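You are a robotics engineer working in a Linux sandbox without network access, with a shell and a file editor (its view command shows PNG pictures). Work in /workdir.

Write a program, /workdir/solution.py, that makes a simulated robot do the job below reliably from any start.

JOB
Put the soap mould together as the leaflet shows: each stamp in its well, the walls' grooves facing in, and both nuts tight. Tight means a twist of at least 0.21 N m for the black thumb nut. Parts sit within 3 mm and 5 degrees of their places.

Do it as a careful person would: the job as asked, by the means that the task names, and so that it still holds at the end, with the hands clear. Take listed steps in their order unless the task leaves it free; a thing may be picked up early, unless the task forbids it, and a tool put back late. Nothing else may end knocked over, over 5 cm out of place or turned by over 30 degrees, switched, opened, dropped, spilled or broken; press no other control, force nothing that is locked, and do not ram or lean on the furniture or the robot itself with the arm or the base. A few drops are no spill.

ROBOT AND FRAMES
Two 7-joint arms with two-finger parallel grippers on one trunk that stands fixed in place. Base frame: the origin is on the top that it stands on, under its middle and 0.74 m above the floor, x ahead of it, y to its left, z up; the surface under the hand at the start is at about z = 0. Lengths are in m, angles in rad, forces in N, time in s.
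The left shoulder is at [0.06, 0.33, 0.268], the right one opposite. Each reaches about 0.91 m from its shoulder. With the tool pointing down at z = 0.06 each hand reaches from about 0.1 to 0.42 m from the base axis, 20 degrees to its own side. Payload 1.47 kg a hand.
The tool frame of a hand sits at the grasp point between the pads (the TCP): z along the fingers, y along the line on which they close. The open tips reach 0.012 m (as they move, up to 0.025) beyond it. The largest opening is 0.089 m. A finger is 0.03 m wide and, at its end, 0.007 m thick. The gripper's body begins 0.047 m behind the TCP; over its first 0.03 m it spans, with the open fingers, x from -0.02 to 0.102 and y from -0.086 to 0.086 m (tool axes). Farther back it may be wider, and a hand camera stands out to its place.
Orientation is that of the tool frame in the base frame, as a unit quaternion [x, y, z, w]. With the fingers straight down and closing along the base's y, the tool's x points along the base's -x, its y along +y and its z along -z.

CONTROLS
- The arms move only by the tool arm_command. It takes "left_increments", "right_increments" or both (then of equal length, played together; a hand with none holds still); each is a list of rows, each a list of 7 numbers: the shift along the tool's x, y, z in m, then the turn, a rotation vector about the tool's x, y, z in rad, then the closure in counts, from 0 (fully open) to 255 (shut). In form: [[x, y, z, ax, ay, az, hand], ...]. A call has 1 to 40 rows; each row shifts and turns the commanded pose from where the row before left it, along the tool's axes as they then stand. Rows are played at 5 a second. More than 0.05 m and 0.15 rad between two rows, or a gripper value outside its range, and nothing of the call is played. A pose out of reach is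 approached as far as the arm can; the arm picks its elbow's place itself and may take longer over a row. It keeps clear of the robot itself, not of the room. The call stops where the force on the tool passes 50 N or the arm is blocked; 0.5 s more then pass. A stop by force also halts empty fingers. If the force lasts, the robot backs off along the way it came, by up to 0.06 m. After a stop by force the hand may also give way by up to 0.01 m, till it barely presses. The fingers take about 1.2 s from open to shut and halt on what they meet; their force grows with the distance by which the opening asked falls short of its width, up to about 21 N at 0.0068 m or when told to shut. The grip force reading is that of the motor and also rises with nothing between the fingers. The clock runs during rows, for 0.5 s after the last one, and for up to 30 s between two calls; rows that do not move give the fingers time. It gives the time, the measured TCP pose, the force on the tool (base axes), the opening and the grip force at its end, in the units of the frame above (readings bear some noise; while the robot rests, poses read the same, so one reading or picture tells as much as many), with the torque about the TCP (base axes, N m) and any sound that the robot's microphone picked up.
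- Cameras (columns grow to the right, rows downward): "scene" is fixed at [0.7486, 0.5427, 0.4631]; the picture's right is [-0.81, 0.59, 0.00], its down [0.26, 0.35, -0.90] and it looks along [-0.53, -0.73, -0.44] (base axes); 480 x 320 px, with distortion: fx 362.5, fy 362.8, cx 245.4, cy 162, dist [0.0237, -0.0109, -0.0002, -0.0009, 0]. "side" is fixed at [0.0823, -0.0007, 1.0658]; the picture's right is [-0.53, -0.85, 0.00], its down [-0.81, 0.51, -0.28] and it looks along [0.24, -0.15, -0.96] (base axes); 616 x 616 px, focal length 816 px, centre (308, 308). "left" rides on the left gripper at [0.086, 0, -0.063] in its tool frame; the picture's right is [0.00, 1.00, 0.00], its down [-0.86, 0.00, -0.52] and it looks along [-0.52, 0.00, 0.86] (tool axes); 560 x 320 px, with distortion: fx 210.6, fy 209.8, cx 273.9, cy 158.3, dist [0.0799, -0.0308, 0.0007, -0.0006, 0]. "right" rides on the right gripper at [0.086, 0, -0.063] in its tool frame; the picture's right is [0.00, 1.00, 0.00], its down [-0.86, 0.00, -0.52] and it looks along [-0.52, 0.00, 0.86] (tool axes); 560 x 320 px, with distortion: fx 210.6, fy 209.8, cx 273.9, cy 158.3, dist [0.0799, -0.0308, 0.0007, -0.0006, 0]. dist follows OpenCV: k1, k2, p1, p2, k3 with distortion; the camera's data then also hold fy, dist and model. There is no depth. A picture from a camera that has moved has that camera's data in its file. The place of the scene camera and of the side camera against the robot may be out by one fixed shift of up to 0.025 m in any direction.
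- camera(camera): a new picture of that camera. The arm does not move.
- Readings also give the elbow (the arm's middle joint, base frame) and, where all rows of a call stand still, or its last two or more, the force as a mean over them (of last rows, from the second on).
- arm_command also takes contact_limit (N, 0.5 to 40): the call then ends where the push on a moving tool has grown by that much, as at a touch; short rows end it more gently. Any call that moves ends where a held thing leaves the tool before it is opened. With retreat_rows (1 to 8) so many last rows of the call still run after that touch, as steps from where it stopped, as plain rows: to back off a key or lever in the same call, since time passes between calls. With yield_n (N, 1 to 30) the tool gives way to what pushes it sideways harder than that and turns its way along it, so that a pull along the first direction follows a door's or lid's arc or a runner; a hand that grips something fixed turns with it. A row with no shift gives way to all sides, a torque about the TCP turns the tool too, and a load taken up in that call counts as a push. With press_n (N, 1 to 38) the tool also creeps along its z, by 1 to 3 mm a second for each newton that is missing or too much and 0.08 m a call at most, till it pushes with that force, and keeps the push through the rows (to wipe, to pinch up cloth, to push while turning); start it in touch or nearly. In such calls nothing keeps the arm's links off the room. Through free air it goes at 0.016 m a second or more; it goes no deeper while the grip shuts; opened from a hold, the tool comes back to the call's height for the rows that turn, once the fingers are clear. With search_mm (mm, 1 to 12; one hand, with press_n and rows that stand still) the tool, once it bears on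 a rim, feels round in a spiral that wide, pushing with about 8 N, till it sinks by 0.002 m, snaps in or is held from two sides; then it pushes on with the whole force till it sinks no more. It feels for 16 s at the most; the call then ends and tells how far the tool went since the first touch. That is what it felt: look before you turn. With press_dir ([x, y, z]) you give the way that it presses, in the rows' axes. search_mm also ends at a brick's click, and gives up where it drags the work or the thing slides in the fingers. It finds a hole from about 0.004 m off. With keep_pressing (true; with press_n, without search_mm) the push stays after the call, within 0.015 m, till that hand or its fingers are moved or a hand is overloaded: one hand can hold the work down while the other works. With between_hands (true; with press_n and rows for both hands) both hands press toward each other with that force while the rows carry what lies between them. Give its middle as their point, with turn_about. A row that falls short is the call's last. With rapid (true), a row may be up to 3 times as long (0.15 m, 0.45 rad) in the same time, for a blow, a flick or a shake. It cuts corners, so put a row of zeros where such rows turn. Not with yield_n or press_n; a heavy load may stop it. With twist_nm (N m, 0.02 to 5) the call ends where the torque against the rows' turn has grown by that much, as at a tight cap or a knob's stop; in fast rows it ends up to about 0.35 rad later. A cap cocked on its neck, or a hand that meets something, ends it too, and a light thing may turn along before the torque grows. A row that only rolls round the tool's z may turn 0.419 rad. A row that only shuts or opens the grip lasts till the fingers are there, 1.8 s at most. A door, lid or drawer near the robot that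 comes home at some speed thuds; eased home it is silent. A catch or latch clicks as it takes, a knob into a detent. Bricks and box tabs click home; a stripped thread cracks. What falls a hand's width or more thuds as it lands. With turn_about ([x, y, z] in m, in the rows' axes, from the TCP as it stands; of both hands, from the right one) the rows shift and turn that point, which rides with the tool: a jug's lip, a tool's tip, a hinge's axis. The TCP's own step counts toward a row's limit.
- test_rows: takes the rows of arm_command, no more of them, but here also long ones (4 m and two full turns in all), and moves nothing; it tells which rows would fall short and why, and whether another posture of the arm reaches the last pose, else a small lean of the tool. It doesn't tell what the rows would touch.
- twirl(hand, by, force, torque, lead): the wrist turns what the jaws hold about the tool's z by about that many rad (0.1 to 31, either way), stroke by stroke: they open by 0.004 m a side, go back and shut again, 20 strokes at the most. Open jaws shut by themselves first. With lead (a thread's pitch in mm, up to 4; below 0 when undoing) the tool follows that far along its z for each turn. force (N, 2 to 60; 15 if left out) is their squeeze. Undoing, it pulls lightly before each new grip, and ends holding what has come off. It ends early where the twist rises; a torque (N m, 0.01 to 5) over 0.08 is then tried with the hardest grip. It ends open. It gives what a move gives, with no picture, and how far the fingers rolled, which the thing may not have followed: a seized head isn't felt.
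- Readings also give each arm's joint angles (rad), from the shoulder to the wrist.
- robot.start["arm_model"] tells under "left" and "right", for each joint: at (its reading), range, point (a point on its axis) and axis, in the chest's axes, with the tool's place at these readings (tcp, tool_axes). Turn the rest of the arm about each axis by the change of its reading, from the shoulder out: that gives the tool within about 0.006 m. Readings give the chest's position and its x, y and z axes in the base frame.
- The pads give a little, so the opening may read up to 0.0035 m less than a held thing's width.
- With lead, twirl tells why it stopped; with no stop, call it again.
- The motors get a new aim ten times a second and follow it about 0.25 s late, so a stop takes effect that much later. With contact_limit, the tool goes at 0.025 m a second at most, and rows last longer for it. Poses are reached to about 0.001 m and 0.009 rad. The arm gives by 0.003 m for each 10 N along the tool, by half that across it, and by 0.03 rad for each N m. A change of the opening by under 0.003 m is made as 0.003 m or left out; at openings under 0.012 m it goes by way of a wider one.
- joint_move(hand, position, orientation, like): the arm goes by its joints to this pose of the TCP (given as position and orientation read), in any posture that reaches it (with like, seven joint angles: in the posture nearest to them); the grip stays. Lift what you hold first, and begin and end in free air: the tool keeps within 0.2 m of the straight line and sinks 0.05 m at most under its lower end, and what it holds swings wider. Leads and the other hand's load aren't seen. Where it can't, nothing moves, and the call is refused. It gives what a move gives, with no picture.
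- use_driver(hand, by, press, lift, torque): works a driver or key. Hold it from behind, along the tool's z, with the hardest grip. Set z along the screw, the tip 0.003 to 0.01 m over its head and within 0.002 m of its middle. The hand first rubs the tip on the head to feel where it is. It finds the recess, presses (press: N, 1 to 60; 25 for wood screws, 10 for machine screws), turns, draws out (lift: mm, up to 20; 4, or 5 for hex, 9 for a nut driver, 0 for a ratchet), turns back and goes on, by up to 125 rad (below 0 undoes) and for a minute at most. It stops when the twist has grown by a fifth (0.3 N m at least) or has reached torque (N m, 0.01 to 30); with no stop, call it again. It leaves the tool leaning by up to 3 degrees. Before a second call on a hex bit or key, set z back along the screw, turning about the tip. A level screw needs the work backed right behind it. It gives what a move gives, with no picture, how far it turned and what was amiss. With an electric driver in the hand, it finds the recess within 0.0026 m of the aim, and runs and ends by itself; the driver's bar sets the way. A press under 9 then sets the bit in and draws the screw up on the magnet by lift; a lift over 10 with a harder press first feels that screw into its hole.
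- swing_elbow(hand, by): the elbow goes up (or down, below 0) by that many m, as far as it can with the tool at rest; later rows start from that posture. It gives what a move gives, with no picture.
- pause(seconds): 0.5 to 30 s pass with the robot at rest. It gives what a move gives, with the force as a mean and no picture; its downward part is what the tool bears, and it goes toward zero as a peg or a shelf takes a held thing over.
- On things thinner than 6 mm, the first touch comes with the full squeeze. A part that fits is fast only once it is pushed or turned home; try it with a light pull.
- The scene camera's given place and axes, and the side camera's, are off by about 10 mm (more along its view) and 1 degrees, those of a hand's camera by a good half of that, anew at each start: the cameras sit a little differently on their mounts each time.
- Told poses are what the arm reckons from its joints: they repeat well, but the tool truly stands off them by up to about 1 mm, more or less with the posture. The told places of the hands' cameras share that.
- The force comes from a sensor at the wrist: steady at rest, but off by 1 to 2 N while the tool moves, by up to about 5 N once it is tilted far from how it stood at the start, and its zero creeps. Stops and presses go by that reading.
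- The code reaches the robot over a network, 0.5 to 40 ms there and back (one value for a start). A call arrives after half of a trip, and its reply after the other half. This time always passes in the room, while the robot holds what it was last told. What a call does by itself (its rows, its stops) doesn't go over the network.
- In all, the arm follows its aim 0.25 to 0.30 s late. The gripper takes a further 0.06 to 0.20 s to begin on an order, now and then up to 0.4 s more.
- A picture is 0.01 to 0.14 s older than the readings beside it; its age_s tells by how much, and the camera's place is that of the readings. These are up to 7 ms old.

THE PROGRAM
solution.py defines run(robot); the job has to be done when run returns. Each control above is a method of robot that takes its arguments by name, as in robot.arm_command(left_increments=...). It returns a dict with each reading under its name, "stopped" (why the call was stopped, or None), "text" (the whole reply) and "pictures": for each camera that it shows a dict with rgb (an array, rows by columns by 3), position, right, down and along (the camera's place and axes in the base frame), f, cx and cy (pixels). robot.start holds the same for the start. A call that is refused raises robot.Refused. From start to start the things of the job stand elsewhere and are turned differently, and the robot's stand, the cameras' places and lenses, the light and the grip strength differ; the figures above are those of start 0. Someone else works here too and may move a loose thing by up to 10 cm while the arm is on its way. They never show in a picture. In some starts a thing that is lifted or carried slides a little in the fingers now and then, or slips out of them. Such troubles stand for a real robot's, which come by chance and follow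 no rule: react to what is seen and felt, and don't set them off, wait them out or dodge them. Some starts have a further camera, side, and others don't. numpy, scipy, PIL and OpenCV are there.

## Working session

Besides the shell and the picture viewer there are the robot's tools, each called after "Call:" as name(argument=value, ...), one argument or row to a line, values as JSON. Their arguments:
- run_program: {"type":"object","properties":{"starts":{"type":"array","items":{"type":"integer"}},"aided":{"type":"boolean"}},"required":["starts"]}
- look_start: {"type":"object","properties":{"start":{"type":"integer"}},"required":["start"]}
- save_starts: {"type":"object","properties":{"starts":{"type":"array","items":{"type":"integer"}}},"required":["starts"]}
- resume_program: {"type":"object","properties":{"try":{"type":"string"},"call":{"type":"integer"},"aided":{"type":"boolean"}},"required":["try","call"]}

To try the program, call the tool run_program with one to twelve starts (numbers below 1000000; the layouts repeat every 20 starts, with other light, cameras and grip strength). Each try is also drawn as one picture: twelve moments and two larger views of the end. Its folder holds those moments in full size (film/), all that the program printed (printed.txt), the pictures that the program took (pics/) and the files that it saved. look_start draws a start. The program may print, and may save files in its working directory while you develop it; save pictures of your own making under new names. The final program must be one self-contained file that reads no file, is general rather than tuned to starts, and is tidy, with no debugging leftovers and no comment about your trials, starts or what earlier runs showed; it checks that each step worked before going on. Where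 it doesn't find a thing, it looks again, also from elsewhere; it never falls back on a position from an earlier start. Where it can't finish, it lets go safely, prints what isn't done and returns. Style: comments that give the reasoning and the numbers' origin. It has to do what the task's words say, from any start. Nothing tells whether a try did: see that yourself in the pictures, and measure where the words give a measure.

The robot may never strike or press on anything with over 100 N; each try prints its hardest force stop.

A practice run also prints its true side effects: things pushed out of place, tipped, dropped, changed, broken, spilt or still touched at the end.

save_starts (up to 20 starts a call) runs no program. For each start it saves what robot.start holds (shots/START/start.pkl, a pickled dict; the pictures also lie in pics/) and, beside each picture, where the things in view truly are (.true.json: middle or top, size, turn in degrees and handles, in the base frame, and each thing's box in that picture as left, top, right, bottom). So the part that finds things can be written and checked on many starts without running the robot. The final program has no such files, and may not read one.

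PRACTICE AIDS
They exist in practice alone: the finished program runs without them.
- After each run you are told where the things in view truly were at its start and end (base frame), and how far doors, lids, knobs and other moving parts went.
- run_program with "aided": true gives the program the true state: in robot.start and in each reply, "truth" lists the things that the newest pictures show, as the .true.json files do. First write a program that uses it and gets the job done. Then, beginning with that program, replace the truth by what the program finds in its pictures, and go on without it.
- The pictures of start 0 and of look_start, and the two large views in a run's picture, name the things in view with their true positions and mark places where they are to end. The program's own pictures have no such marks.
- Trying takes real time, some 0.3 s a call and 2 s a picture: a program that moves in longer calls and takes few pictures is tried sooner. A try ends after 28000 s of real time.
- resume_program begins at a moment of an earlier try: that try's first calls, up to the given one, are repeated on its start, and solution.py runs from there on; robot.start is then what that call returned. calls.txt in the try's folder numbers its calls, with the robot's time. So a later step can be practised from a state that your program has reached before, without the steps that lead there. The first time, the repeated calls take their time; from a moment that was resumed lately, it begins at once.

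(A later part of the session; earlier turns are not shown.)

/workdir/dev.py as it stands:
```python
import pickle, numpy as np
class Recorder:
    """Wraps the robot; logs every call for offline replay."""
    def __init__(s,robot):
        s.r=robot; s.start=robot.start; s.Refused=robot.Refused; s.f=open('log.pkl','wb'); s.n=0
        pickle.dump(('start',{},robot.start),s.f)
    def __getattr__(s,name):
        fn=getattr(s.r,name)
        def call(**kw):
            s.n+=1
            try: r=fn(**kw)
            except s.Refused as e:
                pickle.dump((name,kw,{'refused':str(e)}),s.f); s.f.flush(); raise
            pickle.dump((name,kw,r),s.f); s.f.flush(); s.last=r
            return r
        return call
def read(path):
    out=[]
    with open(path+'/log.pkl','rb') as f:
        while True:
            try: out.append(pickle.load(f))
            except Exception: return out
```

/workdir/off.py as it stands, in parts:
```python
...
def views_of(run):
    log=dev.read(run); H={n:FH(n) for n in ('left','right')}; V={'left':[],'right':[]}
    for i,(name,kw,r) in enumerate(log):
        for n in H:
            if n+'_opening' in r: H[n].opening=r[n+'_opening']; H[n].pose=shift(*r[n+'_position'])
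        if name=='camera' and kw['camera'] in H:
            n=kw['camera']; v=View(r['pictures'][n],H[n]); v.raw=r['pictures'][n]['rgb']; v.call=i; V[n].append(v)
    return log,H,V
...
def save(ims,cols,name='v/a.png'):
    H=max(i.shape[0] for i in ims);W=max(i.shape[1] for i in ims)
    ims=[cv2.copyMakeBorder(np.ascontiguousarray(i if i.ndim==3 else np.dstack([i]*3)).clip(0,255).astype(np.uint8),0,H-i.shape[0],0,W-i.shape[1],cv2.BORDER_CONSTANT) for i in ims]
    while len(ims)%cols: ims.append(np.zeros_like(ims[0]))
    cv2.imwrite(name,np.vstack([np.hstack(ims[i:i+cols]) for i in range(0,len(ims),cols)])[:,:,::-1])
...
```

Call:
run_program(
  starts=[22,23,27,28,34,36,38,30],
)

```text
start 22: the program ran to its end; ended at 100 s after 58 calls; force stops 0; side effects: none; picture: runs/015_start22/film.png
truly, at the start (base frame, m): soap mould base middle [0.31, -0.096, 0.047], turned -9.0 degrees; long wall middle [0.217, 0.195, 0.028], turned 89.0 degrees; short wall middle [0.374, 0.256, 0.028], turned 89.0 degrees; cross divider middle [0.426, 0.258, 0.028], turned -91.0 degrees; long wall middle [0.29, 0.154, 0.028], turned 91.0 degrees; short wall middle [0.402, 0.185, 0.028], turned -89.0 degrees; cross divider middle [0.423, 0.124, 0.028], turned -91.0 degrees; long divider middle [0.321, 0.193, 0.028], turned -91.0 degrees; lavender stamp middle [0.283, -0.293, 0.015], turned 87.0 degrees; lavender stamp middle [0.307, -0.386, 0.015], turned -90.0 degrees; pine stamp middle [0.507, -0.38, 0.013], turned -180.0 degrees; pine stamp middle [0.379, -0.386, 0.015], turned -90.0 degrees; honey stamp middle [0.423, -0.279, 0.013], turned 60.0 degrees; honey stamp middle [0.429, -0.38, 0.015], turned -173.0 degrees; clamp bar middle [0.35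, -0.449, 0.022], turned 0.0 degrees; black thumb nut middle [0.211, -0.263, 0.009], turned 98.0 degrees
truly, at the end (base frame, m): soap mould base middle [0.31, -0.096, 0.047], turned -9.0 degrees; long wall middle [0.217, 0.195, 0.028], turned 89.0 degrees; short wall middle [0.374, 0.256, 0.028], turned 89.0 degrees; cross divider middle [0.426, 0.258, 0.028], turned -91.0 degrees; long wall middle [0.29, 0.154, 0.028], turned 91.0 degrees; short wall middle [0.402, 0.185, 0.028], turned -89.0 degrees; cross divider middle [0.423, 0.124, 0.028], turned -91.0 degrees; long divider middle [0.321, 0.193, 0.028], turned -91.0 degrees; lavender stamp middle [0.283, -0.293, 0.015], turned 87.0 degrees; lavender stamp middle [0.307, -0.386, 0.015], turned -90.0 degrees; pine stamp middle [0.507, -0.38, 0.013], turned -180.0 degrees; pine stamp middle [0.379, -0.386, 0.015], turned -90.0 degrees; honey stamp middle [0.423, -0.279, 0.013], turned 60.0 degrees; honey stamp middle [0.429, -0.38, 0.015], turned -173.0 degrees; clamp bar middle [0.35, -0.449, 0.022], turned 0.0 degrees; black thumb nut middle [0.211, -0.263, 0.009], turned 98.0 degrees
[ 0.311 -0.093  0.034 -0.     0.023  2.975] 0.78

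start 23: the program ran to its end; ended at 99 s after 58 calls; force stops 0; side effects: pressed on linen rack with the arm or base; picture: runs/015_start23/film.png
truly, at the start (base frame, m): soap mould base middle [0.314, 0.044, 0.047], turned -95.0 degrees; long wall middle [0.18, 0.345, 0.028], turned 90.0 degrees; short wall middle [0.437, 0.488, 0.02], turned -55.0 degrees; cross divider middle [0.388, 0.412, 0.028], turned -90.0 degrees; long wall middle [0.232, 0.345, 0.028], turned 90.0 degrees; short wall middle [0.336, 0.281, 0.028], turned 90.0 degrees; cross divider middle [0.388, 0.278, 0.028], turned -90.0 degrees; long divider middle [0.284, 0.345, 0.028], turned -90.0 degrees; lavender stamp middle [0.32, -0.245, 0.015], turned -132.0 degrees; lavender stamp middle [0.173, -0.368, 0.007], turned -129.0 degrees; pine stamp middle [0.346, -0.151, 0.015], turned -150.0 degrees; pine stamp middle [0.154, -0.237, 0.015], turned 99.0 degrees; honey stamp middle [0.419, -0.152, 0.015], turned 57.0 degrees; honey stamp middle [0.416, -0.239, 0.015], turned 169.0 degrees; clamp bar middle [0.3, -0.299, 0.022], turned 0.0 degrees; black thumb nut middle [0.286, -0.374, 0.009], turned 26.0 degrees
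truly, at the end (base frame, m): soap mould base middle [0.314, 0.044, 0.047], turned -95.0 degrees; long wall middle [0.18, 0.345, 0.028], turned 90.0 degrees; short wall middle [0.437, 0.488, 0.02], turned -55.0 degrees; cross divider middle [0.388, 0.412, 0.028], turned -90.0 degrees; long wall middle [0.232, 0.345, 0.028], turned 90.0 degrees; short wall middle [0.336, 0.281, 0.028], turned 90.0 degrees; cross divider middle [0.388, 0.278, 0.028], turned -90.0 degrees; long divider middle [0.284, 0.345, 0.028], turned -90.0 degrees; lavender stamp middle [0.32, -0.245, 0.015], turned -132.0 degrees; lavender stamp middle [0.173, -0.368, 0.007], turned -129.0 degrees; pine stamp middle [0.346, -0.151, 0.015], turned -150.0 degrees; pine stamp middle [0.154, -0.237, 0.015], turned 99.0 degrees; honey stamp middle [0.419, -0.152, 0.015], turned 57.0 degrees; honey stamp middle [0.416, -0.239, 0.015], turned 169.0 degrees; clamp bar middle [0.3, -0.299, 0.022], turned 0.0 degrees; black thumb nut middle [0.286, -0.374, 0.009], turned 26.0 degrees
[ 0.295 -0.203  0.022 -0.032 -0.002  0.002] 0.45
right [ 0.28 -0.17  0.17] False stopped in row 15 (right hand): the arm was blocked (forearm on something outside); the commanded pose is now the measured one

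start 27: the program ran to its end; ended at 98 s after 58 calls; force stops 0; side effects: none; picture: runs/015_start27/film.png
truly, at the start (base frame, m): soap mould base middle [0.323, -0.114, 0.047], turned 12.0 degrees; long wall middle [0.23, 0.195, 0.028], turned 90.0 degrees; short wall middle [0.386, 0.259, 0.028], turned 90.0 degrees; cross divider middle [0.438, 0.262, 0.028], turned -90.0 degrees; long wall middle [0.282, 0.195, 0.028], turned 90.0 degrees; short wall middle [0.333, 0.028, 0.005], turned -159.0 degrees; cross divider middle [0.438, 0.128, 0.028], turned -90.0 degrees; long divider middle [0.334, 0.195, 0.028], turned -90.0 degrees; lavender stamp middle [0.306, -0.393, 0.015], turned -91.0 degrees; lavender stamp middle [0.359, -0.261, 0.007], turned -164.0 degrees; pine stamp middle [0.379, -0.316, 0.015], turned -90.0 degrees; pine stamp middle [0.379, -0.386, 0.015], turned -90.0 degrees; honey stamp middle [0.454, -0.299, 0.015], turned 106.0 degrees; honey stamp middle [0.451, -0.386, 0.015], turned -90.0 degrees; clamp bar middle [0.35, -0.449, 0.022], turned 0.0 degrees; black thumb nut middle [0.254, -0.264, 0.015], turned 173.0 degrees
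truly, at the end (base frame, m): soap mould base middle [0.323, -0.114, 0.047], turned 12.0 degrees; long wall middle [0.23, 0.195, 0.028], turned 90.0 degrees; short wall middle [0.386, 0.259, 0.028], turned 90.0 degrees; cross divider middle [0.438, 0.262, 0.028], turned -90.0 degrees; long wall middle [0.282, 0.195, 0.028], turned 90.0 degrees; short wall middle [0.333, 0.028, 0.005], turned -159.0 degrees; cross divider middle [0.438, 0.128, 0.028], turned -90.0 degrees; long divider middle [0.334, 0.195, 0.028], turned -90.0 degrees; lavender stamp middle [0.306, -0.393, 0.015], turned -91.0 degrees; lavender stamp middle [0.359, -0.261, 0.007], turned -164.0 degrees; pine stamp middle [0.379, -0.316, 0.015], turned -90.0 degrees; pine stamp middle [0.379, -0.386, 0.015], turned -90.0 degrees; honey stamp middle [0.454, -0.299, 0.015], turned 106.0 degrees; honey stamp middle [0.451, -0.386, 0.015], turned -90.0 degrees; clamp bar middle [0.35, -0.449, 0.022], turned 0.0 degrees; black thumb nut middle [0.254, -0.264, 0.015], turned 173.0 degrees
[ 0.321 -0.107  0.029 -0.004 -0.006  0.21 ] 0.76

start 28: the program ran to its end; ended at 97 s after 58 calls; force stops 0; side effects: none; picture: runs/015_start28/film.png
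truly, at the start (base frame, m): soap mould base middle [0.316, 0.043, 0.047], turned -92.0 degrees; long wall middle [0.189, 0.345, 0.028], turned 89.0 degrees; short wall middle [0.427, 0.416, 0.028], turned 94.0 degrees; cross divider middle [0.398, 0.408, 0.028], turned -91.0 degrees; long wall middle [0.371, 0.364, 0.028], turned -93.0 degrees; short wall middle [0.344, 0.278, 0.028], turned 89.0 degrees; cross divider middle [0.396, 0.274, 0.028], turned -91.0 degrees; long divider middle [0.293, 0.343, 0.028], turned -91.0 degrees; lavender stamp middle [0.257, -0.166, 0.015], turned -90.0 degrees; lavender stamp middle [0.184, -0.24, 0.015], turned -67.0 degrees; pine stamp middle [0.332, -0.152, 0.015], turned 8.0 degrees; pine stamp middle [0.329, -0.236, 0.015], turned -90.0 degrees; honey stamp middle [0.401, -0.166, 0.015], turned -90.0 degrees; honey stamp middle [0.389, -0.228, 0.015], turned -30.0 degrees; clamp bar middle [0.3, -0.299, 0.022], turned 0.0 degrees; black thumb nut middle [0.279, -0.368, 0.009], turned -135.0 degrees
truly, at the end (base frame, m): soap mould base middle [0.316, 0.043, 0.047], turned -92.0 degrees; long wall middle [0.189, 0.345, 0.028], turned 89.0 degrees; short wall middle [0.427, 0.416, 0.028], turned 94.0 degrees; cross divider middle [0.398, 0.408, 0.028], turned -91.0 degrees; long wall middle [0.371, 0.364, 0.028], turned -93.0 degrees; short wall middle [0.344, 0.278, 0.028], turned 89.0 degrees; cross divider middle [0.396, 0.274, 0.028], turned -91.0 degrees; long divider middle [0.293, 0.343, 0.028], turned -91.0 degrees; lavender stamp middle [0.257, -0.166, 0.015], turned -90.0 degrees; lavender stamp middle [0.184, -0.24, 0.015], turned -67.0 degrees; pine stamp middle [0.332, -0.152, 0.015], turned 8.0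 degrees; pine stamp middle [0.329, -0.236, 0.015], turned -90.0 degrees; honey stamp middle [0.401, -0.166, 0.015], turned -90.0 degrees; honey stamp middle [0.389, -0.228, 0.015], turned -30.0 degrees; clamp bar middle [0.3, -0.299, 0.022], turned 0.0 degrees; black thumb nut middle [0.279, -0.368, 0.009], turned -135.0 degrees
[ 0.317  0.042  0.038  0.007 -0.01   1.544] 0.72

start 34: the program ran to its end; ended at 98 s after 58 calls; force stops 0; side effects: none; picture: runs/015_start34/film.png
truly, at the start (base frame, m): soap mould base middle [0.337, -0.185, 0.047], turned 179.0 degrees; long wall middle [0.263, 0.074, 0.028], turned 179.0 degrees; short wall middle [0.467, 0.276, 0.028], turned 99.0 degrees; cross divider middle [0.438, 0.262, 0.028], turned -90.0 degrees; long wall middle [0.282, 0.195, 0.028], turned 90.0 degrees; short wall middle [0.386, 0.131, 0.028], turned 90.0 degrees; cross divider middle [0.438, 0.128, 0.028], turned -90.0 degrees; long divider middle [0.334, 0.195, 0.028], turned -90.0 degrees; lavender stamp middle [0.307, -0.316, 0.015], turned -90.0 degrees; lavender stamp middle [0.292, -0.382, 0.015], turned 89.0 degrees; pine stamp middle [0.379, -0.316, 0.015], turned -90.0 degrees; pine stamp middle [0.379, -0.386, 0.015], turned -90.0 degrees; honey stamp middle [0.512, -0.36, 0.012], turned 90.0 degrees; honey stamp middle [0.433, -0.4, 0.015], turned -152.0 degrees; clamp bar middle [0.263, -0.48, 0.013], turned -3.0 degrees; black thumb nut middle [0.235, -0.316, 0.017], turned -90.0 degrees
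truly, at the end (base frame, m): soap mould base middle [0.337, -0.185, 0.047], turned 179.0 degrees; long wall middle [0.263, 0.074, 0.028], turned 179.0 degrees; short wall middle [0.467, 0.276, 0.028], turned 99.0 degrees; cross divider middle [0.438, 0.262, 0.028], turned -90.0 degrees; long wall middle [0.282, 0.195, 0.028], turned 90.0 degrees; short wall middle [0.386, 0.131, 0.028], turned 90.0 degrees; cross divider middle [0.438, 0.128, 0.028], turned -90.0 degrees; long divider middle [0.334, 0.195, 0.028], turned -90.0 degrees; lavender stamp middle [0.307, -0.316, 0.015], turned -90.0 degrees; lavender stamp middle [0.292, -0.382, 0.015], turned 89.0 degrees; pine stamp middle [0.379, -0.316, 0.015], turned -90.0 degrees; pine stamp middle [0.379, -0.386, 0.015], turned -90.0 degrees; honey stamp middle [0.512, -0.36, 0.012], turned 90.0 degrees; honey stamp middle [0.433, -0.4, 0.015], turned -152.0 degrees; clamp bar middle [0.263, -0.48, 0.013], turned -3.0 degrees; black thumb nut middle [0.235, -0.316, 0.017], turned -90.0 degrees
[ 3.360e-01 -1.880e-01  2.900e-02  1.000e-03 -6.000e-03  3.117e+00] 0.76

start 36: the program ran to its end; ended at 97 s after 58 calls; force stops 0; side effects: none; picture: runs/015_start36/film.png
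truly, at the start (base frame, m): soap mould base middle [0.281, -0.088, 0.047], turned -180.0 degrees; long wall middle [0.173, 0.143, 0.028], turned -82.0 degrees; short wall middle [0.461, 0.321, 0.005], turned 85.0 degrees; cross divider middle [0.398, 0.318, 0.028], turned -89.0 degrees; long wall middle [0.244, 0.247, 0.028], turned 91.0 degrees; short wall middle [0.349, 0.186, 0.028], turned 91.0 degrees; cross divider middle [0.401, 0.184, 0.028], turned -89.0 degrees; long divider middle [0.296, 0.249, 0.028], turned -89.0 degrees; lavender stamp middle [0.169, -0.28, 0.015], turned -176.0 degrees; lavender stamp middle [0.183, -0.226, 0.012], turned -84.0 degrees; pine stamp middle [0.329, -0.228, 0.013], turned 45.0 degrees; pine stamp middle [0.329, -0.336, 0.015], turned -90.0 degrees; honey stamp middle [0.415, -0.224, 0.012], turned -142.0 degrees; honey stamp middle [0.401, -0.336, 0.015], turned -90.0 degrees; clamp bar middle [0.3, -0.399, 0.022], turned 0.0 degrees; black thumb nut middle [0.245, -0.475, 0.009], turned -148.0 degrees
truly, at the end (base frame, m): soap mould base middle [0.281, -0.088, 0.047], turned -180.0 degrees; long wall middle [0.173, 0.143, 0.028], turned -82.0 degrees; short wall middle [0.461, 0.321, 0.005], turned 85.0 degrees; cross divider middle [0.398, 0.318, 0.028], turned -89.0 degrees; long wall middle [0.244, 0.247, 0.028], turned 91.0 degrees; short wall middle [0.349, 0.186, 0.028], turned 91.0 degrees; cross divider middle [0.401, 0.184, 0.028], turned -89.0 degrees; long divider middle [0.296, 0.249, 0.028], turned -89.0 degrees; lavender stamp middle [0.169, -0.28, 0.015], turned -176.0 degrees; lavender stamp middle [0.183, -0.226, 0.012], turned -84.0 degrees; pine stamp middle [0.329, -0.228, 0.013], turned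 45.0 degrees; pine stamp middle [0.329, -0.336, 0.015], turned -90.0 degrees; honey stamp middle [0.415, -0.224, 0.012], turned -142.0 degrees; honey stamp middle [0.401, -0.336, 0.015], turned -90.0 degrees; clamp bar middle [0.3, -0.399, 0.022], turned 0.0 degrees; black thumb nut middle [0.245, -0.475, 0.009], turned -148.0 degrees
[ 0.279 -0.087  0.035 -0.004 -0.001  0.003] 0.83

start 38: the program ran to its end; ended at 98 s after 58 calls; force stops 0; side effects: none; picture: runs/015_start38/film.png
truly, at the start (base frame, m): soap mould base middle [0.305, -0.06, 0.047], turned -90.0 degrees; long wall middle [0.18, 0.245, 0.028], turned 90.0 degrees; short wall middle [0.44, 0.233, 0.02], turned 90.0 degrees; cross divider middle [0.388, 0.312, 0.028], turned -90.0 degrees; long wall middle [0.232, 0.245, 0.028], turned 90.0 degrees; short wall middle [0.365, 0.249, 0.028], turned -86.0 degrees; cross divider middle [0.388, 0.178, 0.028], turned -90.0 degrees; long divider middle [0.284, 0.245, 0.028], turned -90.0 degrees; lavender stamp middle [0.245, -0.468, 0.007], turned -6.0 degrees; lavender stamp middle [0.254, -0.319, 0.015], turned -82.0 degrees; pine stamp middle [0.329, -0.266, 0.015], turned -90.0 degrees; pine stamp middle [0.329, -0.336, 0.015], turned -90.0 degrees; honey stamp middle [0.423, -0.229, 0.013], turned -82.0 degrees; honey stamp middle [0.401, -0.336, 0.015], turned -90.0 degrees; clamp bar middle [0.3, -0.399, 0.022], turned 0.0 degrees; black thumb nut middle [0.203, -0.23, 0.013], turned 172.0 degrees
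truly, at the end (base frame, m): soap mould base middle [0.305, -0.06, 0.047], turned -90.0 degrees; long wall middle [0.18, 0.245, 0.028], turned 90.0 degrees; short wall middle [0.44, 0.233, 0.02], turned 90.0 degrees; cross divider middle [0.388, 0.312, 0.028], turned -90.0 degrees; long wall middle [0.232, 0.245, 0.028], turned 90.0 degrees; short wall middle [0.365, 0.249, 0.028], turned -86.0 degrees; cross divider middle [0.388, 0.178, 0.028], turned -90.0 degrees; long divider middle [0.284, 0.245, 0.028], turned -90.0 degrees; lavender stamp middle [0.245, -0.468, 0.007], turned -6.0 degrees; lavender stamp middle [0.254, -0.319, 0.015], turned -82.0 degrees; pine stamp middle [0.329, -0.266, 0.015], turned -90.0 degrees; pine stamp middle [0.329, -0.336, 0.015], turned -90.0 degrees; honey stamp middle [0.423, -0.229, 0.013], turned -82.0 degrees; honey stamp middle [0.401, -0.336, 0.015], turned -90.0 degrees; clamp bar middle [0.3, -0.399, 0.022], turned 0.0 degrees; black thumb nut middle [0.203, -0.23, 0.013], turned 172.0 degrees
[ 0.308 -0.06   0.035 -0.009  0.006  1.58 ] 0.66

start 30: the program ran to its end; ended at 99 s after 58 calls; force stops 0; side effects: none; picture: runs/015_start30/film.png
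truly, at the start (base frame, m): soap mould base middle [0.257, 0.014, 0.047], turned -24.0 degrees; long wall middle [0.188, 0.301, 0.028], turned 90.0 degrees; short wall middle [0.344, 0.366, 0.028], turned 90.0 degrees; cross divider middle [0.396, 0.37, 0.028], turned -90.0 degrees; long wall middle [0.24, 0.302, 0.028], turned 90.0 degrees; short wall middle [0.345, 0.238, 0.028], turned 90.0 degrees; cross divider middle [0.397, 0.236, 0.028], turned -90.0 degrees; long divider middle [0.292, 0.302, 0.028], turned -90.0 degrees; lavender stamp middle [0.256, -0.299, 0.015], turned -28.0 degrees; lavender stamp middle [0.211, -0.419, 0.007], turned -19.0 degrees; pine stamp middle [0.329, -0.216, 0.015], turned -90.0 degrees; pine stamp middle [0.329, -0.286, 0.015], turned -90.0 degrees; honey stamp middle [0.414, -0.208, 0.015], turned -55.0 degrees; honey stamp middle [0.401, -0.286, 0.015], turned -90.0 degrees; clamp bar middle [0.3, -0.349, 0.022], turned 0.0 degrees; black thumb nut middle [0.174, -0.197, 0.017], turned -12.0 degrees
truly, at the end (base frame, m): soap mould base middle [0.257, 0.014, 0.047], turned -24.0 degrees; long wall middle [0.188, 0.301, 0.028], turned 90.0 degrees; short wall middle [0.344, 0.366, 0.028], turned 90.0 degrees; cross divider middle [0.396, 0.37, 0.028], turned -90.0 degrees; long wall middle [0.24, 0.302, 0.028], turned 90.0 degrees; short wall middle [0.345, 0.238, 0.028], turned 90.0 degrees; cross divider middle [0.397, 0.236, 0.028], turned -90.0 degrees; long divider middle [0.292, 0.302, 0.028], turned -90.0 degrees; lavender stamp middle [0.256, -0.299, 0.015], turned -28.0 degrees; lavender stamp middle [0.211, -0.419, 0.007], turned -19.0 degrees; pine stamp middle [0.329, -0.216, 0.015], turned -90.0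 degrees; pine stamp middle [0.329, -0.286, 0.015], turned -90.0 degrees; honey stamp middle [0.414, -0.208, 0.015], turned -55.0 degrees; honey stamp middle [0.401, -0.286, 0.015], turned -90.0 degrees; clamp bar middle [0.3, -0.349, 0.022], turned 0.0 degrees; black thumb nut middle [0.174, -0.197, 0.017], turned -12.0 degrees
[ 0.257  0.013  0.046  0.008 -0.006  2.715] 0.74
```

```bash
cd /workdir && python - <<'E'
import dev,numpy as np
np.set_printoptions(suppress=True,precision=3,linewidth=200)
for i,(n,kw,r) in enumerate(dev.read('runs/015_start23')):
    if n=='arm_command' and 'right_increments' in kw: print(i,np.array(r['right_position']),'elbow',np.array(r['right_elbow']),np.array(r['right_joint angles']).round(2),(r['stopped'] or '')[:40])
E
ls runs/015_start23/film; cat runs/015_start23/printed.txt
```

```text
3 [ 0.4   -0.189  0.35 ] elbow [ 0.071 -0.457  0.537] [ 1.38 -0.56 -0.73  2.05 -0.36  1.52 -2.39] 
4 [ 0.365 -0.293  0.341] elbow [-0.017 -0.468  0.521] [ 0.89 -0.71 -0.52  2.22 -0.33  1.55 -1.59] stopped in row 10 (right hand): the arm 
20 [ 0.359 -0.48   0.212] elbow [-0.15  -0.344  0.479] [-0.08 -0.93 -0.61  2.92 -0.33  0.59 -0.36] 
22 [ 0.288 -0.46   0.212] elbow [-0.159 -0.327  0.47 ] [-0.11 -0.99 -0.43  2.82 -0.32  1.11 -0.27] 
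24 [ 0.3   -0.399  0.214] elbow [-0.111 -0.226  0.488] [-0.45 -0.9   0.35  2.78  0.02  1.17  1.34] 
26 [ 0.389 -0.26   0.212] elbow [-0.125 -0.352  0.501] [ 0.15 -0.85  0.13  2.97 -0.09  0.49  0.34] 
28 [ 0.288 -0.22   0.212] elbow [-0.143 -0.391  0.477] [ 0.33 -0.97  0.17  2.85  0.07  1.09  0.41] 
30 [ 0.3   -0.181  0.214] elbow [-0.049 -0.481  0.5  ] [ 0.83 -0.83 -0.4   2.76 -0.09  1.04 -1.  ] 
32 [0.341 0.    0.214] elbow [-0.007 -0.312  0.557] [ 0.26 -0.34  0.71  2.46 -0.21  0.7   1.11] 
34 [ 0.3  -0.5   0.33] elbow [-0.105 -0.392  0.508] [ 0.21 -0.78 -0.54  2.28 -0.37  1.57 -0.2 ] 
47 [ 0.285 -0.224  0.189] elbow [-0.038 -0.493  0.497] [ 0.92 -0.85 -0.42  2.78 -0.35  1.19 -1.02] stopped in row 15 (right hand): the arm 
49 [ 0.317 -0.241  0.173] elbow [-0.12  -0.47   0.459] [ 0.56 -1.03 -0.45  3.02 -0.25  0.81 -0.46] 
51 [ 0.329 -0.21   0.169] elbow [-0.039 -0.375  0.545] [ 0.42 -0.55 -0.01  2.72  0.    0.97  0.6 ] 
53 [ 0.324 -0.17   0.173] elbow [-0.047 -0.324  0.546] [ 0.2  -0.51  0.55  2.65 -0.11  1.    1.79] 
55 [ 0.29  -0.235  0.169] elbow [-0.113 -0.335  0.51 ] [ 0.11 -0.79  0.27  2.84  0.22  1.08  1.96] 
57 [ 0.29  -0.236  0.27 ] elbow [-0.126 -0.337  0.501] [ 0.1  -0.85  0.21  2.58  0.16  1.39  1.96] 
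58 [ 0.298 -0.501  0.332] elbow [-0.111 -0.438  0.486] [ 0.41 -0.89 -0.64  2.27 -0.48  1.64 -0.06] 
00_0s.png
01_7s.png
02_21s.png
03_30s.png
04_37s.png
05_45s.png
06_65s.png
07_70s.png
08_76s.png
09_85s.png
10_99s.png
11_99s.png
[ 0.295 -0.203  0.022 -0.032 -0.002  0.002] 0.45
right [ 0.28 -0.17  0.17] False stopped in row 15 (right hand): the arm was blocked (forearm on something outside); the commanded pose is now the measured one
```

View /workdir/runs/015_start23/film.png

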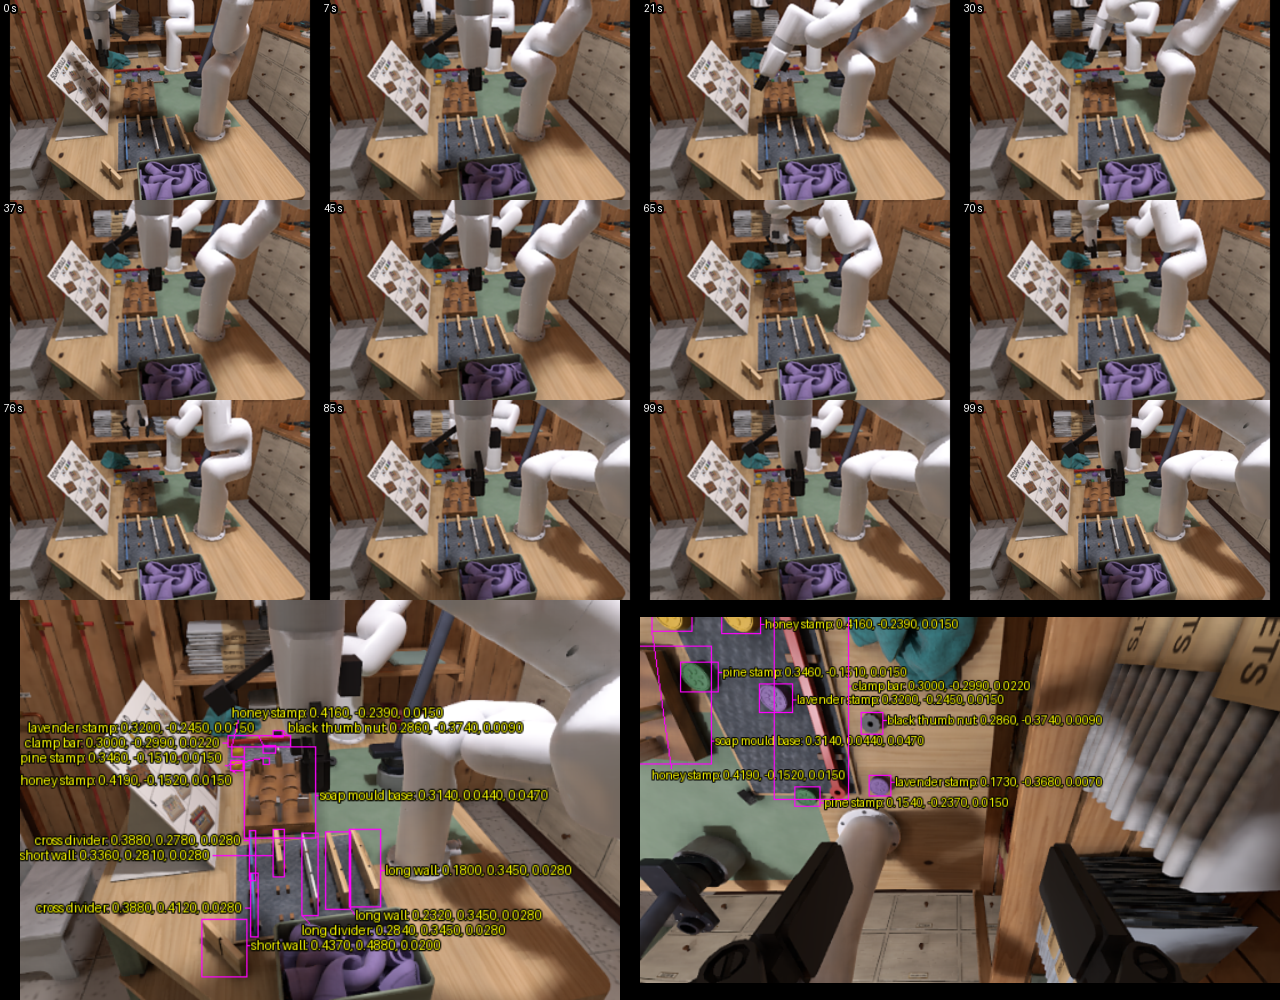

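```bash
cd /workdir
python - <<'E'
from off import *
log,H,V=views_of('runs/015_start28')
save([v.raw for v in V['right'][:3]+V['left'][:3]],3)
print(log[0][2]['arm_model']['right'])
E
```

```text
{'at': [1.08141, -0.49742, -0.43022, 2.21273, -0.20333, 1.38998, -2.4089], 'range': [[-3.05433, 3.05433], [-2.02458, 2.05949], [-3.05433, 3.05433], [-0.05236, 3.15905], [-3.05433, 3.05433], [-1.65806, 3.10669], [-3.05433, 3.05433]], 'point': [[0.06, -0.33, 0.0], [0.06, -0.33, 0.0], [-0.0057, -0.4534, 0.2575], [0.0333, -0.4267, 0.2803], [0.3039, -0.2032, 0.2937], [0.3039, -0.2032, 0.2937], [0.3603, -0.1522, 0.1968]], 'axis': [[0.0, 0.0, 1.0], [-0.8826, 0.4702, 0.0], [-0.2243, -0.4211, 0.8789], [-0.6298, 0.7508, 0.199], [0.7299, 0.6597, -0.1789], [-0.6705, 0.7419, 0.0003], [0.0004, 0.0008, -1.0]], 'slides': [False, False, False, False, False, False, False], 'tcp': [0.3604, -0.1521, 0.047], 'tool_axes': [[-1.0, -0.0022, -0.0004], [-0.0022, 1.0, 0.0008], [0.0004, 0.0008, -1.0]]}
```

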